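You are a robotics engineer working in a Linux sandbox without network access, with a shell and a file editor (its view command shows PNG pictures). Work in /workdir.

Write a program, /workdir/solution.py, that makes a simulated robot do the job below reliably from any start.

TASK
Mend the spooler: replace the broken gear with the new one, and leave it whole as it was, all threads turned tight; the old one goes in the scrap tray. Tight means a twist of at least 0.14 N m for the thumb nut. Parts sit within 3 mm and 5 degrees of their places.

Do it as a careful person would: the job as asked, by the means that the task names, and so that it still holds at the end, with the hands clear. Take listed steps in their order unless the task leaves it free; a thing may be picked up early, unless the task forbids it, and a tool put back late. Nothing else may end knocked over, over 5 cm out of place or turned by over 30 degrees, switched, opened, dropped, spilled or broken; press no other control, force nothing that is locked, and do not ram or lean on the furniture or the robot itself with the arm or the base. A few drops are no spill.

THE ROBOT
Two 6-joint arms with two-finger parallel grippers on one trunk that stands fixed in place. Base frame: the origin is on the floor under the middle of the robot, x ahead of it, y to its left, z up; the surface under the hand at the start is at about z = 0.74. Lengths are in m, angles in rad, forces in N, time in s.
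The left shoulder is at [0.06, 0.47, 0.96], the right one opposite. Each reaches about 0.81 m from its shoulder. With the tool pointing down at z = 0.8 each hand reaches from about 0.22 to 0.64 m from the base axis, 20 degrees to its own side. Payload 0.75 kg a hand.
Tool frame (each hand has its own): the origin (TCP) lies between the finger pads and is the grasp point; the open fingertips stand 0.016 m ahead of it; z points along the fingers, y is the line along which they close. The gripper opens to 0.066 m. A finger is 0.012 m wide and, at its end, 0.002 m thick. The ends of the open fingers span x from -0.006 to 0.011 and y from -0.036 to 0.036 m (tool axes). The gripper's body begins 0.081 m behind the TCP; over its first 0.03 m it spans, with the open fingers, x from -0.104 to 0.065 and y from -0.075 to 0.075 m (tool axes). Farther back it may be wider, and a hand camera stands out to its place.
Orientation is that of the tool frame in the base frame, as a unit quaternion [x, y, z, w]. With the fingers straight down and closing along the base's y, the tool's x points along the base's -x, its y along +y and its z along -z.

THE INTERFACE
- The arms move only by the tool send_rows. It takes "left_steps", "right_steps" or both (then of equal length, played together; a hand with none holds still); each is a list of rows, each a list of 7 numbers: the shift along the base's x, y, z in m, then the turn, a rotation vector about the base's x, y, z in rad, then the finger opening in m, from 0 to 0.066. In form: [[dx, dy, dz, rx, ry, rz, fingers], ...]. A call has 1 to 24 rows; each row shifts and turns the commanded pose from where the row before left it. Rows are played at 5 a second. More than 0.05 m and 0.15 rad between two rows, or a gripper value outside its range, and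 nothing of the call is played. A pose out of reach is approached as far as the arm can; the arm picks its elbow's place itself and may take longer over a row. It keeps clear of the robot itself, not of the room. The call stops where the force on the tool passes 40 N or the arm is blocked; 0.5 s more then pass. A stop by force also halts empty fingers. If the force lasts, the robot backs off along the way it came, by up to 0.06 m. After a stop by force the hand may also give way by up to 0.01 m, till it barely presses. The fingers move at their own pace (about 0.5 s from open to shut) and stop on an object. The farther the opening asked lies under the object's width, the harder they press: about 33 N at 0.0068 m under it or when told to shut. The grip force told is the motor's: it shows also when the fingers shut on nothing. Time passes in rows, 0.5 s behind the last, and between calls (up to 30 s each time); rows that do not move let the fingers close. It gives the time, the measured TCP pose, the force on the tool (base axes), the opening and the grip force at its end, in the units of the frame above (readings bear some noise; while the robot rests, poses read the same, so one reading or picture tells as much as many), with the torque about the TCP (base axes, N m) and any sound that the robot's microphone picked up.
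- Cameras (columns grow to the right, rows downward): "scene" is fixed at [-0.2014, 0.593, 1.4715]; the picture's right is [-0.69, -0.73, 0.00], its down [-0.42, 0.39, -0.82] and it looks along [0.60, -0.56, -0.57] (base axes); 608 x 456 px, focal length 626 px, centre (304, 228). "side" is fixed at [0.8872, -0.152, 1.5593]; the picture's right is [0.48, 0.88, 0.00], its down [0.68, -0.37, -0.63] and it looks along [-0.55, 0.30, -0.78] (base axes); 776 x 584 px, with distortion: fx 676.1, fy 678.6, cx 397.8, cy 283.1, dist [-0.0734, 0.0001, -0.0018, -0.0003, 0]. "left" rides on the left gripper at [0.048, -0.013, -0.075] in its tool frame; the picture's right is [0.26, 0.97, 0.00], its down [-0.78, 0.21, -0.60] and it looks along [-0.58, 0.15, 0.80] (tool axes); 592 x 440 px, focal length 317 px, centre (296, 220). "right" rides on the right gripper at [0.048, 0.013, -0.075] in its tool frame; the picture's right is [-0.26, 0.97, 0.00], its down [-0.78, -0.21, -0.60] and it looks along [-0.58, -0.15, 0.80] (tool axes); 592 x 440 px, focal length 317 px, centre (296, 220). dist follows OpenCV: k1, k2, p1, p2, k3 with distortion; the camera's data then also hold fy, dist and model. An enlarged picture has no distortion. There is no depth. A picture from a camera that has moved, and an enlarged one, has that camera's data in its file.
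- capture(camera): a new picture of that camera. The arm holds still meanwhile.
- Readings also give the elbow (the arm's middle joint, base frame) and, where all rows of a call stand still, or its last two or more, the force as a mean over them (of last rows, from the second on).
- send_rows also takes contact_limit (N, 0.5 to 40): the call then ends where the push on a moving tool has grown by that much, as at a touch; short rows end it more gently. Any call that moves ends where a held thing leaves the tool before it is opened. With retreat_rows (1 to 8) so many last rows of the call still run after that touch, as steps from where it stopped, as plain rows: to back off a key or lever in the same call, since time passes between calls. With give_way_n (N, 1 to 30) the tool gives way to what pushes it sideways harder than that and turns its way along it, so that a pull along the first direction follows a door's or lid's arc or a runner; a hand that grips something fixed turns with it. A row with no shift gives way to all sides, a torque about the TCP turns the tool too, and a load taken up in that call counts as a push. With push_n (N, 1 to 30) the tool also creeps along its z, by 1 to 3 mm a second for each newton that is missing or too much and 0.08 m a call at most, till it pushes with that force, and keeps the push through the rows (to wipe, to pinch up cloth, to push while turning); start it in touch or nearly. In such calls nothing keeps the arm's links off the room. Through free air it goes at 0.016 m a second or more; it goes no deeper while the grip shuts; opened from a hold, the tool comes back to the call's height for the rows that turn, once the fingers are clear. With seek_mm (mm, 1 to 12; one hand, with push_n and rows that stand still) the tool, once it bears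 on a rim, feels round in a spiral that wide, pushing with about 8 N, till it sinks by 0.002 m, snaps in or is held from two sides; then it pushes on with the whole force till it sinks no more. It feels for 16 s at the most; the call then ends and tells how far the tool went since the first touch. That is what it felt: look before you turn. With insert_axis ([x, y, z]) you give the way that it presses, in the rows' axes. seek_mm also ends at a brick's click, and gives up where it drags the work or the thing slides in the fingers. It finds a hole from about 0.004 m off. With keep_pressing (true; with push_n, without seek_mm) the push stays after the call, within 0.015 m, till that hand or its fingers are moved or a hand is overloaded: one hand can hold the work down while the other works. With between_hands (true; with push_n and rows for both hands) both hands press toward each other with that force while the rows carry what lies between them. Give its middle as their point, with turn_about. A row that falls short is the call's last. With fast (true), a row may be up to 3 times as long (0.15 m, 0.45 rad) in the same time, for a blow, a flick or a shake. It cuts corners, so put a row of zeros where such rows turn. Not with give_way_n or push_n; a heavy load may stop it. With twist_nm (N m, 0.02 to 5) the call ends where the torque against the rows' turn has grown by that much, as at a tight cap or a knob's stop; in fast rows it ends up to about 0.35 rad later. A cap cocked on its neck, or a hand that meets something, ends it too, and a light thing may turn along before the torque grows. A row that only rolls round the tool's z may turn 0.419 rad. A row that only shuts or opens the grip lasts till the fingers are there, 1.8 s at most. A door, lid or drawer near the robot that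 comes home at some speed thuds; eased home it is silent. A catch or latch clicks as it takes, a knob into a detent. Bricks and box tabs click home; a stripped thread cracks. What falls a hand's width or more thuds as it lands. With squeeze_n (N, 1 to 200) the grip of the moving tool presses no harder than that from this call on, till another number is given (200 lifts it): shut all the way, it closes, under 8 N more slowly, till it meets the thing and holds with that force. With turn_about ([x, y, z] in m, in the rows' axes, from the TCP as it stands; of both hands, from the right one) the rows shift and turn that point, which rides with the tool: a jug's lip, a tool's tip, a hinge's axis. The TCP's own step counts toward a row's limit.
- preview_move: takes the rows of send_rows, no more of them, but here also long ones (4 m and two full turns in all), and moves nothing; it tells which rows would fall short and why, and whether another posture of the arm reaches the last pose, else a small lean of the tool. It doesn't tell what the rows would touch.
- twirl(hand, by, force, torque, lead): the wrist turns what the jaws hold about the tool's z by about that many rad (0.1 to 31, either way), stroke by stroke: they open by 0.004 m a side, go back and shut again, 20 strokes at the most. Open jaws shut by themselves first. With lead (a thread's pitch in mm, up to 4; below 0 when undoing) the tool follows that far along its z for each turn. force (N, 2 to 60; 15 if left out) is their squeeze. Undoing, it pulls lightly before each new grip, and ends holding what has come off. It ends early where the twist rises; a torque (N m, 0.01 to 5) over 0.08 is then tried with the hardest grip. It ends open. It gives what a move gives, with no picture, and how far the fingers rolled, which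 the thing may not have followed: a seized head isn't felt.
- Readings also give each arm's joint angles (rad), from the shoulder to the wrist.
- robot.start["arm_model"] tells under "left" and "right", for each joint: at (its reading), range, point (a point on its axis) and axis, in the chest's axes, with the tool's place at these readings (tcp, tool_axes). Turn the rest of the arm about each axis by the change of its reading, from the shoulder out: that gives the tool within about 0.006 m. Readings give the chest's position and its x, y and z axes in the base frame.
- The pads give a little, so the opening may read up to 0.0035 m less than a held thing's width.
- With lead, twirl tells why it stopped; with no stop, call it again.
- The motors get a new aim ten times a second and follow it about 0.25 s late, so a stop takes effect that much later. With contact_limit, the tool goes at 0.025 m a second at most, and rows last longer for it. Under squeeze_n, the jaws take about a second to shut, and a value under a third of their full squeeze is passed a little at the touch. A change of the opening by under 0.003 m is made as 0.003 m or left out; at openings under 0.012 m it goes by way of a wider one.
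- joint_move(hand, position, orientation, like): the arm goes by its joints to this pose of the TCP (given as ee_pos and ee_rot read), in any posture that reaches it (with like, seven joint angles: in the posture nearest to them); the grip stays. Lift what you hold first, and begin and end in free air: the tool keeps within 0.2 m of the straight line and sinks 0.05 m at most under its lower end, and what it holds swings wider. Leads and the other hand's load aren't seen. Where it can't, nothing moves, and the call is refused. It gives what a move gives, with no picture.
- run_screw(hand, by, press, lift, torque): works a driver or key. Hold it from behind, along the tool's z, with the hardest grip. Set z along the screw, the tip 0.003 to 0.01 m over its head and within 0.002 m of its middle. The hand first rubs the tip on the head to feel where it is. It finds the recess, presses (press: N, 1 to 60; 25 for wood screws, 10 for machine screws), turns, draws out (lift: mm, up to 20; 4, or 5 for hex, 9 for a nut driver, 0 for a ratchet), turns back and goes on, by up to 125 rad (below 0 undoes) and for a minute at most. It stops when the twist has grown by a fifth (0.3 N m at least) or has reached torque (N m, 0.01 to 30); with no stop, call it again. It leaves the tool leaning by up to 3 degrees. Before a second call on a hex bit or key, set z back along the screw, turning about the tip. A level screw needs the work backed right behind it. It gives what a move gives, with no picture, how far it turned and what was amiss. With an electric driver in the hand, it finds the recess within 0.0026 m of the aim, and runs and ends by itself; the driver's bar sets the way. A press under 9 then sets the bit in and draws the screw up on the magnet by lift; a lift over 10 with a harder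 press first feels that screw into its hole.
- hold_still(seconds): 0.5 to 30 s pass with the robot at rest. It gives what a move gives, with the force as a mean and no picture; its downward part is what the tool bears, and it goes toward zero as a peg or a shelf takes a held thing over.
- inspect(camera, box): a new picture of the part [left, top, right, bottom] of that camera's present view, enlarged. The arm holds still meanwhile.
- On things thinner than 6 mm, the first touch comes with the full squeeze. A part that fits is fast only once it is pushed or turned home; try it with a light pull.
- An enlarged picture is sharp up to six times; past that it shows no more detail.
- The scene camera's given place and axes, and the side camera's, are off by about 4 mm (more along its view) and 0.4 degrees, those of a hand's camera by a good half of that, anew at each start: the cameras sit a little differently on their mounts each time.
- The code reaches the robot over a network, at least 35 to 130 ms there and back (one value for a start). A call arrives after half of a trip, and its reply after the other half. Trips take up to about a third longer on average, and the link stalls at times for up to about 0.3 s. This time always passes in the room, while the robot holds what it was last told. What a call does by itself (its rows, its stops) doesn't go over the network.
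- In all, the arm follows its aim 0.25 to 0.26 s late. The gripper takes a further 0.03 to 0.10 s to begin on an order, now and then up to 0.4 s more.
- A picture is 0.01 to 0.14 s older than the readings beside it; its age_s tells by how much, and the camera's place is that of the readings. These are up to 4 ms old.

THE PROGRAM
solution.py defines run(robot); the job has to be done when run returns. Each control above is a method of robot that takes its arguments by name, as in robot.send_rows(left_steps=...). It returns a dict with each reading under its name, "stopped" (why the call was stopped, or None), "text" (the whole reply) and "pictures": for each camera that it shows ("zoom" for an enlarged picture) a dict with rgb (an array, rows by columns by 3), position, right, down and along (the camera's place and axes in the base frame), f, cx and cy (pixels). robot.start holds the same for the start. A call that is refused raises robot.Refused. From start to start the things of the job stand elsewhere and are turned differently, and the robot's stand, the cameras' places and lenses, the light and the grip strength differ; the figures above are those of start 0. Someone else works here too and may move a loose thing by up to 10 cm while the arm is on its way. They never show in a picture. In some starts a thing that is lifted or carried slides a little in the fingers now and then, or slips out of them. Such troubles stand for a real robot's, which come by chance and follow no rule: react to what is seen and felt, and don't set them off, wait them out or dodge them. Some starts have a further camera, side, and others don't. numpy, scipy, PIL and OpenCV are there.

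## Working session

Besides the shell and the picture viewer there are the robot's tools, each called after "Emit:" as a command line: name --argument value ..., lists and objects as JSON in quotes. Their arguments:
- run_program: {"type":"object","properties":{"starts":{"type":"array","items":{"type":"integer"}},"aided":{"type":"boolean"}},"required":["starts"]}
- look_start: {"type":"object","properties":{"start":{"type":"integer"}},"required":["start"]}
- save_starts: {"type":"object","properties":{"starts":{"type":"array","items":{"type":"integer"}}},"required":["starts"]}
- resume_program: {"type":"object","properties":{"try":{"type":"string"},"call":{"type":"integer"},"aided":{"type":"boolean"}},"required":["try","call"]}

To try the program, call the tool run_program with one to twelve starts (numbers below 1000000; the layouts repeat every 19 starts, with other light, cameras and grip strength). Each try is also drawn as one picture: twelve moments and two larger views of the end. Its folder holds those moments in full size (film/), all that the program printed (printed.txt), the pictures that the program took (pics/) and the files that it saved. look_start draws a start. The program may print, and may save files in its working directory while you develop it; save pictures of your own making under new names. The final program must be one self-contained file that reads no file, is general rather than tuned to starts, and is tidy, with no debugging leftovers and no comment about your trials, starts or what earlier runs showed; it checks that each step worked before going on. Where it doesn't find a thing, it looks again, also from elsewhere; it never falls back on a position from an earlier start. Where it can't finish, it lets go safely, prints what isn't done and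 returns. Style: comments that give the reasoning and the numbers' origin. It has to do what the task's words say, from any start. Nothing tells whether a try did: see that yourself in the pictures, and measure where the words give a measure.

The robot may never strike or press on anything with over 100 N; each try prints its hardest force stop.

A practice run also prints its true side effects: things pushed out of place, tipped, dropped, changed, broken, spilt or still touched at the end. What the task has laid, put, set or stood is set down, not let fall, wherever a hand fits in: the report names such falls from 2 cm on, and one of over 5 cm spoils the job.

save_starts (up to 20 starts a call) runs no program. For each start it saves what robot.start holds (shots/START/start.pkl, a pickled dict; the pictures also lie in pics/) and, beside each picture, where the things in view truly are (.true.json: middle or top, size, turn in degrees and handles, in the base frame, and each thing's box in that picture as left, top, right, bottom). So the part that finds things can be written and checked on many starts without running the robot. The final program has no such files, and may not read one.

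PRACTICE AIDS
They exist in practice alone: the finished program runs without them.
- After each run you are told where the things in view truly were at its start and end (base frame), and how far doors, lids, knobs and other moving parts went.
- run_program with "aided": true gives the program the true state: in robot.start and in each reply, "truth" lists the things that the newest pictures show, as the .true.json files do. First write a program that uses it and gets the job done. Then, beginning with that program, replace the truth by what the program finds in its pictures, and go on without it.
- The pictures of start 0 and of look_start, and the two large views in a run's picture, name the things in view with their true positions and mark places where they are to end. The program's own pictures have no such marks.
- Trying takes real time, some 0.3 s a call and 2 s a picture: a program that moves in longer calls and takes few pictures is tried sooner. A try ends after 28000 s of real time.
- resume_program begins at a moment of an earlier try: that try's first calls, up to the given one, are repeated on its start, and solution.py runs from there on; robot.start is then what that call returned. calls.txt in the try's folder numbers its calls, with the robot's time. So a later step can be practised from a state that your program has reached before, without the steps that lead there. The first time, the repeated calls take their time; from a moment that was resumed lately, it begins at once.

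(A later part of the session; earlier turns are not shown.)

```bash
cd /workdir && wc -l src/*.py dev/*.py && cat src/a_geom.py src/b_mesh.py
```

```text
    85 src/a_geom.py
   116 src/b_mesh.py
   353 src/c_vision.py
   110 src/d_parts.py
   208 src/e_arm.py
   131 src/f_bench.py
    25 dev/dv.py
    28 dev/exp1.py
     9 dev/exp10.py
    15 dev/exp11.py
    21 dev/exp12.py
    23 dev/exp13.py
    33 dev/exp14.py
    11 dev/exp15.py
    11 dev/exp16.py
    43 dev/exp2.py
   123 dev/exp3.py
    33 dev/exp4.py
    29 dev/exp5.py
    17 dev/exp6.py
    31 dev/exp7.py
    21 dev/exp8.py
    14 dev/exp9.py
    11 dev/kin.py
    22 dev/kin2.py
    55 dev/lib0.py
    91 dev/lib1.py
   101 dev/lib2.py
    92 dev/models.py
    56 dev/models_old.py
    26 dev/plot.py
    30 dev/rect.py
     8 dev/sh.py
  1982 total
import copy
import re

import cv2
import numpy as np
from scipy.spatial.transform import Rotation

MM = 0.001
DEG = np.pi / 180
UP = np.array([0.0, 0.0, 1.0])


# ---------------------------------------------------------------- poses (4 x 4 matrices)

def rot(vector):
    return cv2.Rodrigues(np.array(vector, float))[0]


def rotvec(matrix):
    return cv2.Rodrigues(np.array(matrix, float))[0].ravel()


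def pose(R=np.eye(3), p=(0, 0, 0)):
    T = np.eye(4)
    T[:3, :3], T[:3, 3] = R, p
    return T


def shift(x=0.0, y=0.0, z=0.0):
    return pose(p=(x, y, z))


def spin(x=0.0, y=0.0, z=0.0):
    return pose(rot([x, y, z]))


def raised(T, height):
    return shift(z=height) @ T


def inv(T):
    return pose(T[:3, :3].T, -T[:3, :3].T @ T[:3, 3])


def apply(T, points):
    points = np.asarray(points, float)
    return (points.reshape(-1, 3) @ T[:3, :3].T + T[:3, 3]).reshape(points.shape)


def nudged(T, step):
    """T shifted by step[:3] and turned about its own origin by step[3:], in the outer axes."""
    return pose(rot(step[3:]) @ T[:3, :3], T[:3, 3] + step[:3])


def gap(A, B):
    """The step that nudges B to A."""
    return np.r_[A[:3, 3] - B[:3, 3], rotvec(A[:3, :3] @ B[:3, :3].T)]


def norm(v):
    return np.linalg.norm(v, axis=-1)


def unit(v):
    return v / np.maximum(norm(v), 1e-12)[..., None]


def wrap(angle, period=2 * np.pi):
    return (angle + period / 2) % period - period / 2


def yaw_of(T):
    return np.arctan2(T[1, 0] - T[0, 1], T[0, 0] + T[1, 1])


def lean_of(T):
    return np.arccos(np.clip(T[2, 2], -1, 1))


def swing(a, b):
    """The shortest rotation from direction a to direction b."""
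    axis = np.cross(a, b)
    return rot(unit(axis) * np.arctan2(norm(axis), a @ b))


# ---------------------------------------------------------------- shapes of the things

# Typical RGB of each surface where it faces up. Only the direction of the contrast between two
# surfaces is used, so the light and the colour cast matter little.
PAINTS = {"table": (118, 135, 158), "teal": (35, 80, 102), "cream": (200, 185, 160),
          "white": (200, 195, 195), "red": (150, 32, 36), "wood": (195, 155, 110),
          "brass": (140, 95, 20), "orange": (185, 80, 35), "grey": (62, 60, 62),
          "steel": (120, 120, 125), "glass": (110, 138, 135), "black": (18, 18, 18),
          "paper": (190, 180, 175)}
PAINT_INDEX = {name: i for i, name in enumerate(PAINTS)}
PAINT_RGB = np.array(list(PAINTS.values()), float)


class Mesh:
    """Flat four-sided faces, and the edges between them."""

    def __init__(self, quads, paint, edges, sides):
        self.quads, self.paint, self.edges, self.sides = quads, paint, edges, sides
        self.normals = unit(np.cross(quads[:, 2] - quads[:, 0], quads[:, 3] - quads[:, 1]))
        bend = (self.normals[sides[:, 0]] * self.normals[sides[:, 1]]).sum(1)
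        self.sharp = bend < np.cos(32 * DEG)
        self.opaque = paint[0] != PAINT_INDEX["glass"]
        self.low, self.high = quads.min((0, 1)), quads.max((0, 1))

    def __add__(self, other):
        return Mesh(np.r_[self.quads, other.quads], np.r_[self.paint, other.paint],
                    np.r_[self.edges, other.edges], np.r_[self.sides, other.sides + len(self.quads)])

    def moved(self, T):
        other = copy.copy(self)
        other.quads, other.edges = apply(T, self.quads), apply(T, self.edges)
        other.normals = self.normals @ T[:3, :3].T
        other.fronts = (other.normals * other.quads[:, 0]).sum(1) < 0    # facing the origin
        return other

    def dots(self, spacing):
        """Points spread over the faces, for judging distances."""
        longest = norm(self.quads - np.roll(self.quads, 1, axis=1)).max(1)
        steps, found = np.ceil(longest / spacing).astype(int), []
        for count in np.unique(steps):
            u, v = np.mgrid[0:1:(count + 1) * 1j, 0:1:(count + 1) * 1j].reshape(2, -1)
            blend = np.c_[(1 - u) * (1 - v), u * (1 - v), u * v, (1 - u) * v]
            found.append((blend @ self.quads[steps == count]).reshape(-1, 3))
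        found = np.concatenate(found)
        return found[np.unique(np.rint(found / spacing), axis=0, return_index=True)[1]]


def joined(meshes):
    return sum(meshes[1:], meshes[0])


def loft(rings, paint):
    """A skin over rings of points (mm). The rings run anticlockwise, and follow each other
    outward along the underside, up the flank and inward along the top."""
    a = np.array(rings, float) * MM
    b = np.roll(a, -1, axis=1)
    face = np.arange((len(a) - 1) * a.shape[1]).reshape(len(a) - 1, -1)
    quads = np.stack([a[:-1], b[:-1], b[1:], a[1:]], 2).reshape(-1, 4, 3)
    edges = np.r_[np.stack([a[1:-1], b[1:-1]], 2).reshape(-1, 2, 3),
                  np.stack([a[:-1], a[1:]], 2).reshape(-1, 2, 3)]
    sides = np.r_[np.stack([face[:-1], face[1:]], 2).reshape(-1, 2),
                  np.stack([np.roll(face, 1, axis=1), face], 2).reshape(-1, 2)]
    return Mesh(quads, np.full(len(quads), PAINT_INDEX[paint]), edges, sides)


def ring(radius, z, y=0.0, angles=np.arange(40) * 9 * DEG):
    return np.c_[radius * np.cos(angles), y + radius * np.sin(angles), np.full(len(angles), z)]


def lathe(profile, paint, y=0.0):
    """A turned body from its (radius, height) profile."""
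    return loft([ring(r, z, y) for r, z in profile], paint)


def rounded(x, y0, y1, corner, z):
    """A rectangle from -x to x and y0 to y1 with round corners."""
    arc = np.linspace(0, 90 * DEG, 7 if corner else 1)
    centres = [(x - corner, y1 - corner), (corner - x, y1 - corner),
               (corner - x, y0 + corner), (x - corner, y0 + corner)]
    return np.concatenate([ring(corner, z, cy, arc + k * 90 * DEG) + (cx, 0, 0)
                           for k, (cx, cy) in enumerate(centres)])


def capped(rings, paint):
    """A solid from its rings, closed at both ends."""
    ends = [np.broadcast_to(np.mean(r, 0), np.shape(r)) for r in (rings[0], rings[-1])]
    return loft([ends[0], *rings, ends[1]], paint)


def block(x, y0, y1, z0, z1, paint, corner=0.0):
    return capped([rounded(x, y0, y1, corner, z) for z in (z0, z1)], paint)


def gear(teeth, under, top, paint, tip=2.05):
    """A module 2 gear, 12 mm thick, with a tooth on its x axis. under and top are the turned
    profiles of its two faces; tip is how far the teeth pass the pitch circle."""
    half = np.array([-2.1, -1.53, -0.66, 0.66, 1.53, 2.1])
    radii = teeth + np.minimum([-2.45, 0, 2.05, 2.05, 0, -2.45], np.reshape(tip, (-1, 1)))
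    radii = np.broadcast_to(radii, (teeth, 6))
    angles = (np.arange(teeth)[:, None] * 2 * np.pi / teeth + half / radii).ravel()
    profile = [*under, (radii.ravel(), 0), (radii.ravel(), 12), *top]
    return loft([ring(r, z, angles=angles) for r, z in profile], paint)


def stroke(points, z, width=1.3):
    """A pen line through (x, y) points."""
    points = np.array(points, float)
    ends = unit(np.diff(points, axis=0))
    along = unit(np.r_[ends[:1], ends[1:] + ends[:-1], ends[-1:]])
    side = np.c_[along[:, 1], -along[:, 0]] * width / 2
    middle = np.r_[points, points[::-1]]
    outline = middle + np.r_[side, -side[::-1]]
    return loft([np.c_[p, np.full(len(p), h)] for p, h in
                 ((outline, z), (outline, z + 0.02), (middle, z + 0.02))], "white")
```

```bash
cd /workdir && cat src/c_vision.py
```

```text
# ---------------------------------------------------------------- fitting a shape to a picture

# Brightness and two opponent colours; colour counts more, since shadows change brightness alone.
OPPONENT = np.array([[0.25, 0.35, 0.15], [1.0, -1.0, 0.0], [0.0, -1.0, 1.0]]).T


class View:
    """One picture. Poses in it are given in the camera's axes (right, down, along)."""

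    def __init__(self, picture, enlarged=1.0):
        self.rgb = picture["rgb"]
        self.blur = np.sqrt(enlarged)    # an edge's doubt in pixels, against a plain picture's
        self.f = picture["f"]
        self.centre = np.array([picture["cx"], picture["cy"]]) - 0.5
        self.size = np.array(self.rgb.shape[1::-1])
        axes = np.array([picture["right"], picture["down"], picture["along"]]).T
        self.camera = pose(Rotation.from_matrix(axes).as_matrix(), picture["position"])
        self.tones = self.rgb.astype(np.float32) @ OPPONENT.astype(np.float32)

    def project(self, points):
        return points[..., :2] / np.maximum(points[..., 2:], 1e-3) * self.f + self.centre

    def rays(self, pixels):
        flat = (np.asarray(pixels, float) - self.centre) / self.f
        return np.concatenate([flat, np.ones_like(flat[..., :1])], -1)

    def holds(self, pixels, margin=0):
        return ((pixels > margin) & (pixels < self.size - 1 - margin)).all(-1)


def sample(image, pixels):
    pixels = pixels.astype(np.float32)
    return cv2.remap(image, pixels[..., 0], pixels[..., 1], cv2.INTER_LINEAR,
                     borderMode=cv2.BORDER_REPLICATE)


def cast(view, meshes, pixels, up):
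    """Depth, expected RGB and mesh number of the nearest face at each pixel; behind all lies
    the table."""
    count, p = len(pixels), pixels.astype(np.float32)
    depth, owner = np.full(count, np.inf), np.full(count, -1)
    colour = np.tile(PAINT_RGB[PAINT_INDEX["table"]], (count, 1))
    for number in sorted(range(len(meshes) if count else 0), key=lambda k: not meshes[k].opaque):
        mesh = meshes[number]
        faces = np.flatnonzero(mesh.fronts & (mesh.quads[..., 2].min(1) > 2 * MM))
        corners = view.project(mesh.quads[faces]).astype(np.float32)
        low, high = corners.min(1), corners.max(1)
        near = ((high >= p.min(0)) & (low <= p.max(0))).all(1)
        if not near.any():
            continue
        faces, corners, low, high = faces[near], corners[near], low[near], high[near]
        some = np.flatnonzero(((p >= low.min(0)) & (p <= high.max(0))).all(1))
        x, y = p[some, :1], p[some, 1:]
        i, j = np.nonzero((x >= low[:, 0]) & (x <= high[:, 0]) & (y >= low[:, 1]) & (y <= high[:, 1]))
        i = some[i]
        a = corners[j] - p[i, None]
        b = np.roll(a, -1, axis=1)
        inside = (a[..., 0] * b[..., 1] - a[..., 1] * b[..., 0] <= 1e-3).all(1)
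        i, j = i[inside], faces[j[inside]]
        reach = ((mesh.normals[j] * mesh.quads[j, 0]).sum(1)
                 / np.minimum((mesh.normals[j] * view.rays(pixels[i])).sum(1), -1e-9))
        order = np.argsort(-reach)
        order = order[reach[order] < depth[i[order]]]
        i, j = i[order], j[order]
        if mesh.opaque:    # upright faces get about half the light of level ones
            light = 0.62 + 0.38 * np.clip(mesh.normals[j] @ up, -0.5, 1)
            depth[i], owner[i] = reach[order], number
            colour[i] = PAINT_RGB[mesh.paint[j]] * light[:, None]
        else:              # the cover lets through about half of the light, and adds some green
            colour[i] = 0.45 * colour[i] + (38, 54, 52)
    return depth, colour, owner


class Outline:
    """Points on the edges of a mesh that show in a view, each with the edge's direction and the
    contrast expected across it. around lists the other meshes in view; up is the world's up."""

    def __init__(self, view, mesh, T, around, up):
        self.view = view
        body = mesh.moved(T)
        front = body.fronts[body.sides]
        drawn = (front[:, 0] != front[:, 1]) | (front[:, 0] & body.sharp)
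        edge = np.flatnonzero(drawn & (body.edges[..., 2].min(1) > 10 * MM))
        ends = view.project(body.edges[edge])
        near = ((ends.max(1) > 0) & (ends.min(1) < view.size)).all(1)
        edge, length = edge[near], norm(ends[near, 1] - ends[near, 0])
        run = np.r_[0, np.cumsum(length)]
        marks = np.arange(0.5, run[-1], max(2.0 * view.blur, run[-1] / 1200))
        k = np.searchsorted(run, marks) - 1
        self.edge, self.part = edge[k], (marks - run[k]) / length[k]
        self.along = mesh.edges[self.edge, 1] - mesh.edges[self.edge, 0]
        self.points = mesh.edges[self.edge, 0] + self.part[:, None] * self.along
        self.contrast = np.zeros_like(self.points)
        self.keep(view.holds(self.placed(T)[1], 3))

        seen, pixels, across = self.placed(T)
        both = np.r_[pixels + 0.6 * across, pixels - 0.6 * across]
        depth, colour, owner = cast(view, [body, *around], both, up)
        tone = (colour @ OPPONENT).reshape(2, -1, 3)
        self.contrast = unit(tone[0] - tone[1])
        nearer = depth.reshape(2, -1) < seen[:, 2] - 1.0 * MM - 2 * seen[:, 2] / view.f
        free = ~nearer.all(0) & ~(nearer & (owner.reshape(2, -1) > 0)).any(0)
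        self.keep(free & (norm(tone[0] - tone[1]) > 14))

    def keep(self, which):
        for name in ("edge", "part", "along", "points", "contrast"):
            setattr(self, name, getattr(self, name)[which])

    def placed(self, T):
        """The points in the camera's axes, their pixels and the edge normals in the picture."""
        seen = apply(T, self.points)
        pixels = self.view.project(seen)
        tangent = unit(self.view.project(seen + 1e-3 * self.along @ T[:3, :3].T) - pixels)
        return seen, pixels, np.c_[-tangent[:, 1], tangent[:, 0]]

    def search(self, T, reach):
        """Look across each edge for the three best steps of the expected contrast."""
        _, self.pixels, self.across = self.placed(T)
        offsets = np.arange(-reach - 2, reach + 2.1, 0.5)
        tangent = np.c_[self.across[:, 1], -self.across[:, 0]]
        lines = self.pixels[:, None] + offsets[:, None] * self.across[:, None]
        tones = sum(sample(self.view.tones, lines + s * tangent[:, None]) for s in (-1, 0, 1)) / 3
        tones = cv2.GaussianBlur(tones, (7, 1), 1.4)
        step = tones[:, 4:] - tones[:, :-4]
        score = (step * self.contrast[:, None]).sum(2)
        score -= 0.4 * np.sqrt(np.maximum((step ** 2).sum(2) - score ** 2, 0))
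        left, mid, right = score[:, :-2], score[:, 1:-1], score[:, 2:]
        peaks = np.where((mid > left) & (mid >= right) & (mid > 4), mid, 0)
        best = np.argsort(-peaks, axis=1)[:, :3]
        left, mid, right, peaks = (np.take_along_axis(v, best, 1) for v in (left, mid, right, peaks))
        fine = 0.25 * (right - left) / np.maximum(2 * mid - left - right, 1e-6)
        self.found = offsets[3:-3][best] + np.clip(fine, -0.25, 0.25)
        self.strength = peaks ** 2 / (peaks ** 2 + 9.0 ** 2) * peaks / np.maximum(peaks[:, :1], 1e-6)

    def misses(self, T, spread):
        """For each point: pixels to the edge found, its weight, and how a nudge of T moves it."""
        seen = apply(T, self.points)
        moved = ((self.view.project(seen) - self.pixels) * self.across).sum(1)
        miss = self.found - moved[:, None]
        weight = self.strength / (1 + (miss / spread) ** 2) ** 2
        total = weight.sum(1)
        flat = (self.across * seen[:, :2]).sum(1) / seen[:, 2]
        pull = np.c_[self.across, -flat] * self.view.f / seen[:, 2:]
        return ((weight * miss).sum(1) / np.maximum(total, 1e-9), np.minimum(total, 1),
                np.c_[pull, np.cross(seen - T[:3, 3], pull)])

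    def best_shift(self, T, reach, blur):
        """The shift in pixels that lays most of the outline on edges, and how well it then fits."""
        _, pixels, across = self.placed(T)
        tones = cv2.GaussianBlur(self.view.tones, (0, 0), blur)
        slopes = np.dstack([cv2.Sobel(tones, -1, 1, 0), cv2.Sobel(tones, -1, 0, 1)]) * blur / 4
        slopes = np.pad(slopes, ((reach, reach), (reach, reach), (0, 0)))
        wanted = np.c_[self.contrast * across[:, :1], self.contrast * across[:, 1:]]
        stride, votes = max(1, int(blur)), 0
        chosen = np.flatnonzero(self.view.holds(pixels))[::max(1, len(pixels) // 300)]
        for (x, y), w in zip(np.rint(pixels[chosen]).astype(int), wanted[chosen].astype(np.float32)):
            patch = slopes[y:y + 2 * reach + 1:stride, x:x + 2 * reach + 1:stride]
            votes = votes + np.clip(patch @ w / 25, -0.3, 1)
        if not len(chosen):
            return np.zeros(2), 0.0
        row, column = np.unravel_index(np.argmax(votes), votes.shape)
        return np.array([column, row]) * stride - reach, votes.max() / len(chosen)


class Guess:
    """A mesh at a pose in the camera's axes, where it is expected with the information matrix
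    doubt. A guess that rides is expected to move along with the first guess of its fit.
    The fit leaves here the pose, the share of the outline that lies on edges (support), the
    number of such points (count) and the pose's covariance."""

    def __init__(self, mesh, T, doubt, rides=False, start=None):
        self.mesh, self.prior, self.doubt, self.rides = mesh, T, doubt, rides
        self.T = T if start is None else start
        self.outlines, self.traced = [], None

    def trace(self, views, around, up):
        self.traced = self.T
        outlines = [Outline(view, self.mesh, self.T, around, up) for view in views]
        self.outlines = [outline for outline in outlines if len(outline.points) > 5]

    def stale(self):
        return self.traced is None or abs(gap(self.T, self.traced) / np.repeat([MM, DEG], 3)).max() > 1


def lever(arm):
    """How a nudge about one point shows at another, arm away from it."""
    matrix = np.eye(6)
    matrix[:3, 3:] = np.cross(arm, np.eye(3))
    return matrix


def fit(views, guesses, around, up, reaches=(6, 3, 2)):
    """Move the guesses till their outlines lie on the edges of the views, which share one camera
    pose. reaches tells for each round how many pixels away an edge is sought."""
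    first, size = guesses[0], 6 * len(guesses)
    for reach in reaches:
        solids = [(guess, guess.mesh.moved(guess.T)) for guess in guesses]
        for guess in guesses:
            if guess.stale():
                guess.trace(views, around + [m for g, m in solids if g is not guess], up)
            for outline in guess.outlines:
                outline.search(guess.T, np.ceil(reach * outline.view.blur) + 1)
        for spread in np.geomspace(reach, max(reach / 3, 1.0), 5):
            information, pull = np.zeros((size, size)), np.zeros(size)
            for k, guess in enumerate(guesses):
                own, J, prior = slice(6 * k, 6 * k + 6), np.eye(6, size, 6 * k), guess.prior
                if guess.rides:
                    prior = first.T @ inv(first.prior) @ prior
                    J[:, :6] = -lever(prior[:3, 3] - first.T[:3, 3])
                information += J.T @ guess.doubt @ J
                pull += J.T @ guess.doubt @ gap(prior, guess.T)
                for outline in guess.outlines:
                    miss, weight, J = outline.misses(guess.T, spread * outline.view.blur)
                    # Neighbouring points err alike, so each counts as if good to about 2 pixels.
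                    weight = weight / (2 * spread * outline.view.blur) ** 2
                    information[own, own] += J.T @ (J * weight[:, None])
                    pull[own] += J.T @ (weight * miss)
            covariance = np.linalg.inv(information)
            for guess, step in zip(guesses, (covariance @ pull).reshape(-1, 6)):
                guess.T = nudged(guess.T, step)
    for k, guess in enumerate(guesses):
        hits = np.concatenate([[0]] + [o.misses(guess.T, 1.5 * o.view.blur)[1] for o in guess.outlines])
        guess.support, guess.count, guess.shown = hits.mean(), hits.sum(), len(hits) - 1
        guess.covariance = covariance[6 * k:6 * k + 6, 6 * k:6 * k + 6]


def doubt_of(metres, radians, axes=np.eye(3)):
    """An information matrix from standard deviations along and about the given axes."""
    both = np.kron(np.eye(2), axes)
    spread = np.r_[np.broadcast_to(metres, 3), np.broadcast_to(radians, 3)]
    return both @ np.diag(spread ** -2.0) @ both.T


def search(view, mesh, T, reach, around, up, rolls=(0,), blur=2.0):
    """T turned about the camera so that the outline lies on edges, within reach pixels."""
    outline = Outline(view, mesh, T, around, up)
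    if len(outline.points) < 20:
        return T, 0.0
    middle = unit(apply(T, outline.points).mean(0))
    found = []
    for roll in rolls:
        rolled = pose(rot(middle * roll)) @ T
        offset, score = outline.best_shift(rolled, int(reach), blur)
        aim = unit(view.rays(view.project(middle) + offset))
        found.append((pose(swing(middle, aim)) @ rolled, score))
    return max(found, key=lambda f: f[1])


# ---------------------------------------------------------------- finding a thing by its colours

def chroma(rgb):
    """Hue and saturation as a vector, shortened for vivid colours, and a little of the brightness."""
    rgb = np.asarray(rgb, np.float32) + 4
    total = rgb.sum(-1)
    r, g, b = np.moveaxis(rgb, -1, 0) / total
    hue = np.stack([0.866 * (r - b), g - (r + b) / 2], -1)
    return np.concatenate([hue / np.sqrt(norm(hue) + 0.03)[..., None], 0.1 * np.log(total)[..., None]], -1)


def silhouette(view, meshes, margin):
    mask = np.zeros(view.rgb.shape[:2], np.uint8)
    for mesh in meshes:
        for corners in view.project(mesh.quads[mesh.fronts & (mesh.quads[..., 2].min(1) > 2 * MM)]):
            cv2.fillConvexPoly(mask, np.int32(np.clip(corners, -1e4, 1e4)), 1)
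    return cv2.dilate(mask, np.ones((2 * margin + 1,) * 2)) > 0


def top_view(meshes):
    """Sample points of what shows from above, and of the table round it, with their colours."""
    lens = View({"rgb": np.zeros((1, 1, 3)), "f": 2000, "cx": 0.5, "cy": 0.5, "position": 2 * UP,
                 "right": (1, 0, 0), "down": (0, -1, 0), "along": -UP})    # a pixel is 1 mm
    meshes = [mesh.moved(inv(lens.camera)) for mesh in meshes]
    corners = lens.project(np.concatenate([mesh.quads.reshape(-1, 3) for mesh in meshes]))
    pixels = np.stack(np.meshgrid(*map(np.arange, corners.min(0) - 15, corners.max(0) + 15, (3, 3))), -1)
    depth, colour, _ = cast(lens, meshes, pixels.reshape(-1, 2), -UP)
    points = np.c_[pixels.reshape(-1, 2) * (MM, -MM), np.maximum(2 - depth, 0)]
    bare = (colour == PAINT_RGB[PAINT_INDEX["table"]]).all(1)
    away = 3 * cv2.distanceTransform(np.uint8(bare).reshape(pixels.shape[:2]), cv2.DIST_L2, 3).ravel()
    pick = np.random.default_rng(0).permutation
    on, off = pick(np.flatnonzero(~bare))[:160], pick(np.flatnonzero((away > 5) & (away < 14)))[:80]
    return points[on], colour[on], points[off]


class Chart:
    """Several pictures of the table, laid on a grid over it. Each shot is a view, the camera's
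    pose and the meshes, in the camera's axes, that hide something in it."""

    CELL = 4 * MM
    GRID = np.stack(np.meshgrid(np.arange(0.1, 0.8, CELL), np.arange(-0.56, 0.56, CELL), indexing="ij"), -1)
    TABLE = chroma(PAINT_RGB[PAINT_INDEX["table"]])

    def __init__(self, shots, level):
        self.level, self.shots, self.layers = level, [], {}
        for view, camera, hiding in shots:
            rgb = cv2.GaussianBlur(view.rgb, (3, 3), 0).astype(np.float32)
            shown = ~silhouette(view, hiding, 4)
            # White balance: most of what is bluish right before the robot is the table.
            near = (self.GRID[..., 0] < 0.6) & (abs(self.GRID[..., 1]) < 0.4)
            seen = sample(np.dstack([rgb, shown]), self.pixels(view, camera, 0))[near]
            inside = view.holds(self.pixels(view, camera, 0))[near]
            table = seen[inside & (seen[:, 3] > 0.9) & (seen[:, 2] > np.maximum(1.04 * seen[:, 0], 45)), :3]
            if len(table) > 100:
                rgb *= PAINT_RGB[PAINT_INDEX["table"]] / np.median(table, 0)
                shown &= rgb.max(2) > 35    # the robot is black
                self.shots.append((view, camera, np.dstack([chroma(rgb), shown]).astype(np.float32)))

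    def pixels(self, view, camera, height):
        points = np.dstack([self.GRID, np.full(self.GRID.shape[:2], self.level + height)])
        return view.project(apply(inv(camera), points))

    def likeness(self, colour, height, spread):
        """For each cell: 1 where it has this chroma, 0 where it is spread off, and whether it shows."""
        if height not in self.layers:
            self.layers[height] = []
            for view, camera, image in self.shots:
                pixels = self.pixels(view, camera, height)
                layer = sample(image, pixels)
                # Steep views count most: less is hidden in them, and they are sharper.
                steep = (1 + (norm(self.GRID - camera[:2, 3]) / (camera[2, 3] - self.level)) ** 2) ** -2
                self.layers[height].append((layer[..., :3], (layer[..., 3] > 0.9) * view.holds(pixels) * steep))
        total, weight = np.zeros((2, *self.GRID.shape[:2]), np.float32)
        for layer, shown in self.layers[height]:
            total += shown * np.maximum(1 - norm(layer - colour) / spread, -0.5)
            weight += shown
        return total / np.maximum(weight, 0.02), weight > 0.02

    def bare(self):
        return self.likeness(self.TABLE, 0, 0.2)[0] > 0.3

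    def scan(self, meshes, turns):
        """The likeliest pose on the table for the meshes, among these turns, and its score."""
        points, colours, around = top_view(meshes)
        maps, terms = {}, []
        for point, colour in zip(points, colours):
            key = (*np.rint(colour / 12), round(point[2] / 0.006) * 0.006)
            if key not in maps:
                spread = max(norm(chroma(colour) - self.TABLE), 0.08)
                maps[key] = self.likeness(chroma(colour), key[3], spread)[0] / len(points)
            terms.append(key)
        bare, shown = self.likeness(self.TABLE, 0, 0.2)
        maps["around"] = 0.5 * np.minimum(bare - 0.7, 0) * shown / len(around)
        maps = {key: np.pad(np.float32(value), 60) for key, value in maps.items()}
        terms += ["around"] * len(around)
        best, (rows, columns) = (-1, None), bare.shape
        for turn in turns:
            score = np.zeros(bare.shape, np.float32)
            steps = np.rint(apply(spin(z=turn), np.r_[points, around])[:, :2] / self.CELL).astype(int) + 60
            for key, (i, j) in zip(terms, steps):
                score += maps[key][i:i + rows, j:j + columns]
            if score.max() > best[0]:
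                best = score.max(), shift(*self.GRID.reshape(-1, 2)[score.argmax()], self.level) @ spin(z=turn)
        return best[1], best[0]
```

```bash
cd /workdir && cat src/d_parts.py src/e_arm.py
```

```text
# ---------------------------------------------------------------- the spooler and the other things
# All sizes are in mm and were measured in close pictures. The bench frame has its origin on the
# table under the nut, z up and y toward the crank. A part's origin is the middle of its bore,
# in its underside.

CRANK_Y, SPINDLE_Y, PIN_YS = 58.0, -38.0, (-68.0, 104.0)
PITCH = 2 * np.pi / 22    # from tooth to tooth of the gear that is changed


def lettering():
    """The bold strokes of "HAND SPOOLER" on the plate: sharp edges that show in most views."""
    top, foot, arc = 3.2, -3.2, np.linspace(-90, 90, 7) * DEG

    def bowl(y, x0, x1, width):
        r = (x1 - x0) / 2
        return [(x0, y), *np.c_[x0 + r + r * np.sin(arc), y - width + 0.9 * r * (1 - np.cos(arc))], (x1, y)]

    lines = [[(foot, y), (top, y)] for y in (2.65, -1.4, -10.45, -14.7, -17.1, -32.2, -52.6, -58.25, -64.3)]
    lines += [[(x, y), (x, y - 4.3)] for x, y in ((0.15, 2.8), (-2.7, -52.5), (-2.7, -58.3), (0, -58.2), (2.7, -58.3))]
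    lines += [[(foot, -3.35), (top, -5.6)], [(foot, -8.3), (top, -6.1)], [(2.9, -10.9), (-2.9, -14.3)],
              [(-0.4, -66.6), (foot, -68.6)],
              bowl(-17.1, -2.7, 2.7, 4.45), bowl(-32.2, -0.5, 2.7, 3.95), bowl(-64.3, -0.3, 2.7, 4.2)]
    lines += [ring(2.7, 0, y, np.linspace(0, 2 * np.pi, 17))[:, :2] for y in (-40.65, -47.7)]
    return joined([stroke(np.add(line, (-38.1, 0.9)), 14.1, 1.2) for line in lines])


def plate():
    """What is screwed to the table: the plate, its tabs, the end posts, the washer and the axle."""
    meshes = [block(47.65, -87.75, 119.4, 0, 13.15, "teal", 13.6), lettering(),
              block(12, -110, -87.75, 0, 4.7, "teal"), block(12, 119.4, 142, 0, 4.7, "teal"),
              lathe([(9, 14), (9, 15.4), (0, 15.4)], "brass"),
              lathe([(5, 15.4), (5, 29), (3.8, 30.2), (3, 30.2), (3, 43.45), (1.65, 44.8), (0, 44.8)], "steel")]
    for y in PIN_YS:
        meshes += [lathe([(6, 14), (6, 29.5), (0, 29.5)], "teal", y),
                   lathe([(3, 29.5), (3, 37.8), (2, 38.8), (0, 38.8)], "steel", y)]
    return joined(meshes)


def wheel(teeth, hub):
    """The crank's or the spindle's gear with its shaft."""
    rim = teeth - 5.65
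    return (gear(teeth, [(0, 0)], [(rim, 12), (rim, 10.5), (0, 10.5)], "cream")
            + lathe([(hub, 10.5), (hub, 20.5), (hub - 1.5, 22), (6, 22), (6, 33), (5, 34), (0, 34)], "cream"))


def idler(paint, tip=2.05):
    face = [(16.35, 0), (16.35, 1.5), (9.2, 1.5), (9.2, 0), (5.3, 0)]
    return gear(22, face[::-1], [(r, 12 - z) for r, z in face] + [(5.3, 0)], paint, tip)


def cover():
    """A clear strip, built of five fields with a hole in each."""
    holes = [(PIN_YS[0], 3.4), (SPINDLE_Y, 8.4), (0, 3.4), (CRANK_Y, 10.4), (PIN_YS[1], 3.4)]
    cuts, fields = [-78, -55, -17, 29, 85, 114], []
    angles = (np.arange(24) * 15 - 45) * DEG
    for (y, r), a, b in zip(holes, cuts, cuts[1:]):
        corners = [(17, a, 0), (17, b, 0), (-17, b, 0), (-17, a, 0), (17, a, 0)]
        rim = np.concatenate([np.linspace(p, q, 6, endpoint=False) for p, q in zip(corners, corners[1:])])
        bore = ring(r, 0, y, angles)
        fields.append(loft([bore, rim, rim + 6 * UP, bore + 6 * UP, bore], "glass"))
    return joined(fields)


def nut():
    return lathe([(3.25, 0), (7, 0), (7, 3.7), (10.85, 3.7), (10.85, 12.55), (10.35, 13.05),
                  (3.25, 13.05), (3.25, 0)], "brass")


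def crank():
    return joined([lathe([(0, 0), (10.8, 0), (10.8, 21.6), (0, 21.6)], "red"),
                   block(6.6, 0, 48, 16, 21.58, "red"),
                   lathe([(0, 16), (9, 16), (9, 21.6), (0, 21.6)], "red", 48),
                   lathe([(0, 25), (9, 25), (9, 51), (6, 54), (0, 54)], "wood", 48)])


def cone():
    return lathe([(0, 0), (11, 0), (11, 13.8), (29.3, 13.8), (29.3, 15.7), (18.9, 15.7), (12.15, 95.6),
                  (0, 95.6)], "white")


def tray():
    """Its long side lies along y."""
    walls = [(50, 0), (50, 30), (46, 30), (46, 4)]
    return capped([rounded(x, -x - 10, x + 10, x - 40, z) for x, z in walls], "red")


def leaflet(length=297):
    """An A3 board that leans back, toward x, from its foot along y."""
    top = length * np.array([np.sin(27 * DEG), 0, np.cos(27 * DEG)])
    return capped([rounded(1.5, -210, 210, 0, 0) + offset for offset in (0, top)], "paper")


def fingers(width):
    """The two fingers in the tool frame, as the hand's camera sees them."""
    tip = [(-1.9, 0, 16.3), (8, 0, 16.6), (8, 1.73, 16.6), (-1.9, 1.73, 16.3)]
    root = [(-19.9, 5, -34), (20.4, 5, -34), (18.1, 24.2, -34), (-19.9, 24.2, -34)]
    return paired([root, tip], width)


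def knuckles(width):
    """A rough hull of what lies behind the fingers; it only marks what cannot be seen."""
    levels = ((-22, 21, 7, -60), (-20, 27, 6.5, -50), (-18, 26, 6, -43), (-16, 20, 5, -33))
    return paired([[(a, y, z), (b, y, z), (b, y + 22, z), (a, y + 22, z)] for a, b, y, z in levels], width)


def paired(rings, width):
    rings = np.array(rings, float) + (0, width / 2 / MM, 0)
    return capped(list(rings), "black") + capped(list(rings[:, ::-1] * (1, -1, 1)), "black")

# ---------------------------------------------------------------- the arms

DOWN = spin(y=np.pi)        # fingers straight down, closing along y
OPEN = 0.066
JOINTS = [0, 1, 3, 4, 5, 6]  # the readings list a seventh joint that never moves


class Chain:
    """The kinematics of one arm, from the robot's own description of it."""

    def __init__(self, model, chest):
        self.rest = np.array(model["at"])[JOINTS]
        self.low, self.high = np.array(model["range"])[JOINTS].T
        self.axes = unit(np.array(model["axis"])[JOINTS]) @ chest[:3, :3].T
        self.points = apply(chest, np.array(model["point"])[JOINTS])
        self.tool = chest @ pose(rot(rotvec(np.array(model["tool_axes"]).T)), model["tcp"])

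    def forward(self, q):
        """The tool's pose at these joint angles, and how each joint nudges it."""
        T, axes, points = np.eye(4), np.zeros((6, 3)), np.zeros((6, 3))
        for i, (axis, point) in enumerate(zip(self.axes, self.points)):
            axes[i], points[i] = T[:3, :3] @ axis, T[:3, :3] @ point + T[:3, 3]
            R = rot(axis * (q[i] - self.rest[i]))
            T = T @ pose(R, point - R @ point)
        T = T @ self.tool
        return T, np.c_[np.cross(axes, T[:3, 3] - points), axes].T

    def inverse(self, T, q):
        """Joint angles for the pose T, starting from q. Beyond reach the tool leans."""
        scale = np.array([1, 1, 1, 0.05, 0.05, 0.05])
        for _ in range(40):
            now, jacobian = self.forward(q)
            J = jacobian * scale[:, None]
            step = np.linalg.solve(J.T @ J + 1e-6 * np.eye(6), J.T @ (gap(T, now) * scale))
            q = q + step * min(1, 0.3 / max(abs(step).max(), 1e-9))
            if abs(step).max() < 1e-5:
                break
        return q


class Hand:
    """One arm. Poses given to it and by it are true ones: the readings, corrected by the joint
    offsets (zero) and the small rest (local) that its camera has shown."""

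    # Half the dead band that friction gives each joint (rad), measured by stepping to and fro.
    PLAY = np.array([2.5, 13.0, 4.0, 2.0, 2.0, 2.0]) * 1e-3
    SAG = np.array([0.0, 4.0, 12.0, 0.0, -2.0, 0.0]) * 1e-3

    def __init__(self, robot, side):
        self.robot, self.side = robot, side
        start = robot.start
        chest = pose(np.array(start["chest axes"]).T, start["chest position"])
        self.chain = Chain(start["arm_model"][side], chest)
        self.shoulder = self.chain.points[1]
        self.q = self.chain.rest
        self.zero, self.local = np.zeros(6), np.zeros(6)
        # The motors' aim is not told, so it is tracked: aim = joint + bias + a lead within PLAY.
        # At rest the arm hangs below its aim by SAG; an aim near plumb is taken to be plumb.
        self.aim = self.chain.forward(self.q - self.SAG)[0]
        if norm(gap(self.aim, DOWN)[3:]) < 1.5 * DEG:
            self.aim[:3, :3] = DOWN[:3, :3]
        self.bias = self.aimed() - self.q
        self.told_mount = inv(self.chain.tool) @ View(start["pictures"][side]).camera
        self.mount = self.told_mount    # the camera's true pose in the tool frame
        self.order = OPEN               # the opening last asked for
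        self.held, self.short, self.pictures = None, False, 1
        self.note(start)

    def note(self, reply):
        """Take in the readings. The joints are rounded coarsely, the position finely: merge them."""
        side = self.side
        q = np.array(reply[side + "_joint angles"])[JOINTS]
        read = pose(Rotation.from_quat(reply[side + "_ee_rot"]).as_matrix(), reply[side + "_ee_pos"])
        self.q = self.merged(q, read, 0.7e-3)
        self.width = reply[side + "_grip_width"]
        self.twist = np.array(reply[side + "_wrist_torque"]) @ read[:3, 2]
        self.force = np.array(reply.get(side + "_mean force", reply[side + "_ft_force"]))

    def merged(self, q, read, roughness):
        now, jacobian = self.chain.forward(q)
        weight = 0.7e-3 / np.repeat([0.05 * MM, roughness], 3)
        J = jacobian * weight[:, None]
        return q + np.linalg.solve(J.T @ J + np.eye(6), J.T @ (gap(read, now) * weight))

    @property
    def tool(self):
        return nudged(self.chain.forward(self.q + self.zero)[0], self.local)

    @property
    def camera(self):
        return self.tool @ self.mount

    def angles(self, T, near=None):
        near = self.q if near is None else near
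        return self.chain.inverse(nudged(T, -self.local), near + self.zero) - self.zero

    def aimed(self):
        return self.chain.inverse(self.aim, self.q)

    def send(self, poses, width=None, **options):
        """Move the aim through these poses, one row each."""
        self.order = self.order if width is None else float(np.clip(width, 0, OPEN))
        for k in range(0, len(poses), 24):
            part = [self.aim] + poses[k:k + 24]
            rows = [[*map(float, gap(b, a)), self.order] for a, b in zip(part, part[1:])]
            reply = self.robot.send_rows(**{self.side + "_steps": rows}, **options)
            self.note(reply)
            self.aim = part[-1]
            self.short = "out of reach" in reply["text"]
            if reply["stopped"] or self.short or "push_n" in options:
                # The robot has put the aim where the tool is; the aim's axis stays the row's.
                row = re.search(r"row (\d+)", reply["stopped"] or "")
                axis = part[min(int(row[1]), len(rows)) if row else -1][:3, 2]
                self.aim = self.chain.forward(self.q + self.bias)[0]
                self.aim[:3, :3] = swing(self.aim[:3, 2], axis) @ self.aim[:3, :3]
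                break
        return reply

    def follow(self, path, rest=0, pressing=False, **options):
        """Play a list of joint angles, leading every joint through its dead band."""
        begin = last = self.q
        lead = np.clip(self.aimed() - self.q - self.bias, -self.PLAY, self.PLAY)
        poses = []
        for q in path:
            moving = abs(q - last) > 0.3e-3
            lead = np.where(moving, np.sign(q - last) * self.PLAY, lead)
            last = np.where(moving, q, last)
            poses.append(self.chain.forward(q + self.bias + lead)[0])
        reply = self.send(poses + poses[-1:] * rest, **options)
        if not (pressing or reply["stopped"] or self.short):
            # A joint that did not budge has more dead band than thought: push it on next time.
            stuck = abs(self.q - begin) < 0.3 * abs(last - begin)
            ahead = self.aimed() - self.q
            lead = np.clip(ahead - self.bias, -self.PLAY, self.PLAY)
            self.bias = np.clip(ahead - lead * np.where(stuck, 0.7, 1.0), -0.05, 0.05)
        return reply

    def roll(self, angle, step=0.4, **options):
        """Turn about the fingers' axis; positive is clockwise as seen from above."""
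        count = int(np.ceil(abs(angle) / step))
        return self.send([self.aim @ spin(z=angle * (k + 1) / count) for k in range(count)], **options)

    def line(self, goal, pace=0.03):
        start, q, path = self.tool, self.q, []
        step = gap(goal, start)
        count = int(np.ceil(max(norm(step[:3]) / pace, norm(step[3:]) / 0.1, 1)))
        for k in range(1, count + 1):
            q = self.angles(nudged(start, step * k / count), q)
            path.append(q)
        return path

    def go(self, goal, pace=0.03, **options):
        return self.follow(self.line(goal, pace), **options)

    def miss(self, goal, point):
        """The step from the tool's pose to the goal, at a point that rides with the tool."""
        return gap(goal @ shift(*point), self.tool @ shift(*point))

    def creep(self, step, point, **options):
        """Shift a point that rides with the tool. The wrist joints move in jerks of about half a
        degree, so they rest and the three big joints do the fine work."""
        T, jacobian = self.chain.forward(self.q + self.zero)
        J = (lever(T[:3, :3] @ point) @ jacobian)[:3, :3]
        turn = np.linalg.solve(J.T @ J + 0.03 ** 2 * np.eye(3), J.T @ step)
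        return self.follow([self.q + np.r_[turn, 0, 0, 0]], **options)

    def settle(self, goal, point=(0, 0, 0), across=0.6 * MM, height=1.5 * MM, turn=0.8 * DEG, tries=8):
        """Correct till the point is where the goal puts it."""
        for _ in range(tries):
            miss = self.miss(goal, point)
            askew = norm(miss[3:]) > turn
            if norm(miss[:2]) < across and abs(miss[2]) < height and not askew:
                return True
            if askew or norm(miss[:3]) > 4 * MM:
                self.go(goal)
            else:
                self.creep(miss[:3], point)
        return False

    def sink(self, goal, point, step):
        """One step down toward the goal, which also takes out the miss in the other directions."""
        miss, at = self.miss(goal, point), self.tool @ shift(*point)
        miss[2] = max(miss[2], -step)
        return self.follow([self.angles(nudged(at, miss) @ shift(*-point))])

    def grip(self, width, **options):
        """Move the fingers alone."""
        return self.send([self.aim] * 2, width, **options)

    def picture(self, box=None):
        if box is None:
            view = View(self.robot.capture(camera=self.side)["pictures"][self.side])
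            # Readings and pictures are both noisy, so the mount that links them is a running mean.
            self.pictures += 1
            linked = gap(inv(self.chain.forward(self.q)[0]) @ view.camera, self.told_mount)
            linked = np.clip(linked, -0.6 * MM, 0.6 * MM) * [1, 1, 1, 0, 0, 0]
            self.told_mount = nudged(self.told_mount, linked / min(self.pictures, 12))
            self.q = self.merged(self.q, view.camera @ inv(self.told_mount), 0.15e-3)
            return view
        return View(self.robot.inspect(camera=self.side, box=box)["pictures"]["zoom"],
                    592 / (box[2] - box[0]))


def facing(point, heading, lean=0.0):
    """A tool pose with a level closing line. The camera looks toward the heading, and the
    fingers lean that way."""
    return shift(*point) @ spin(z=heading) @ spin(y=-lean) @ DOWN
```

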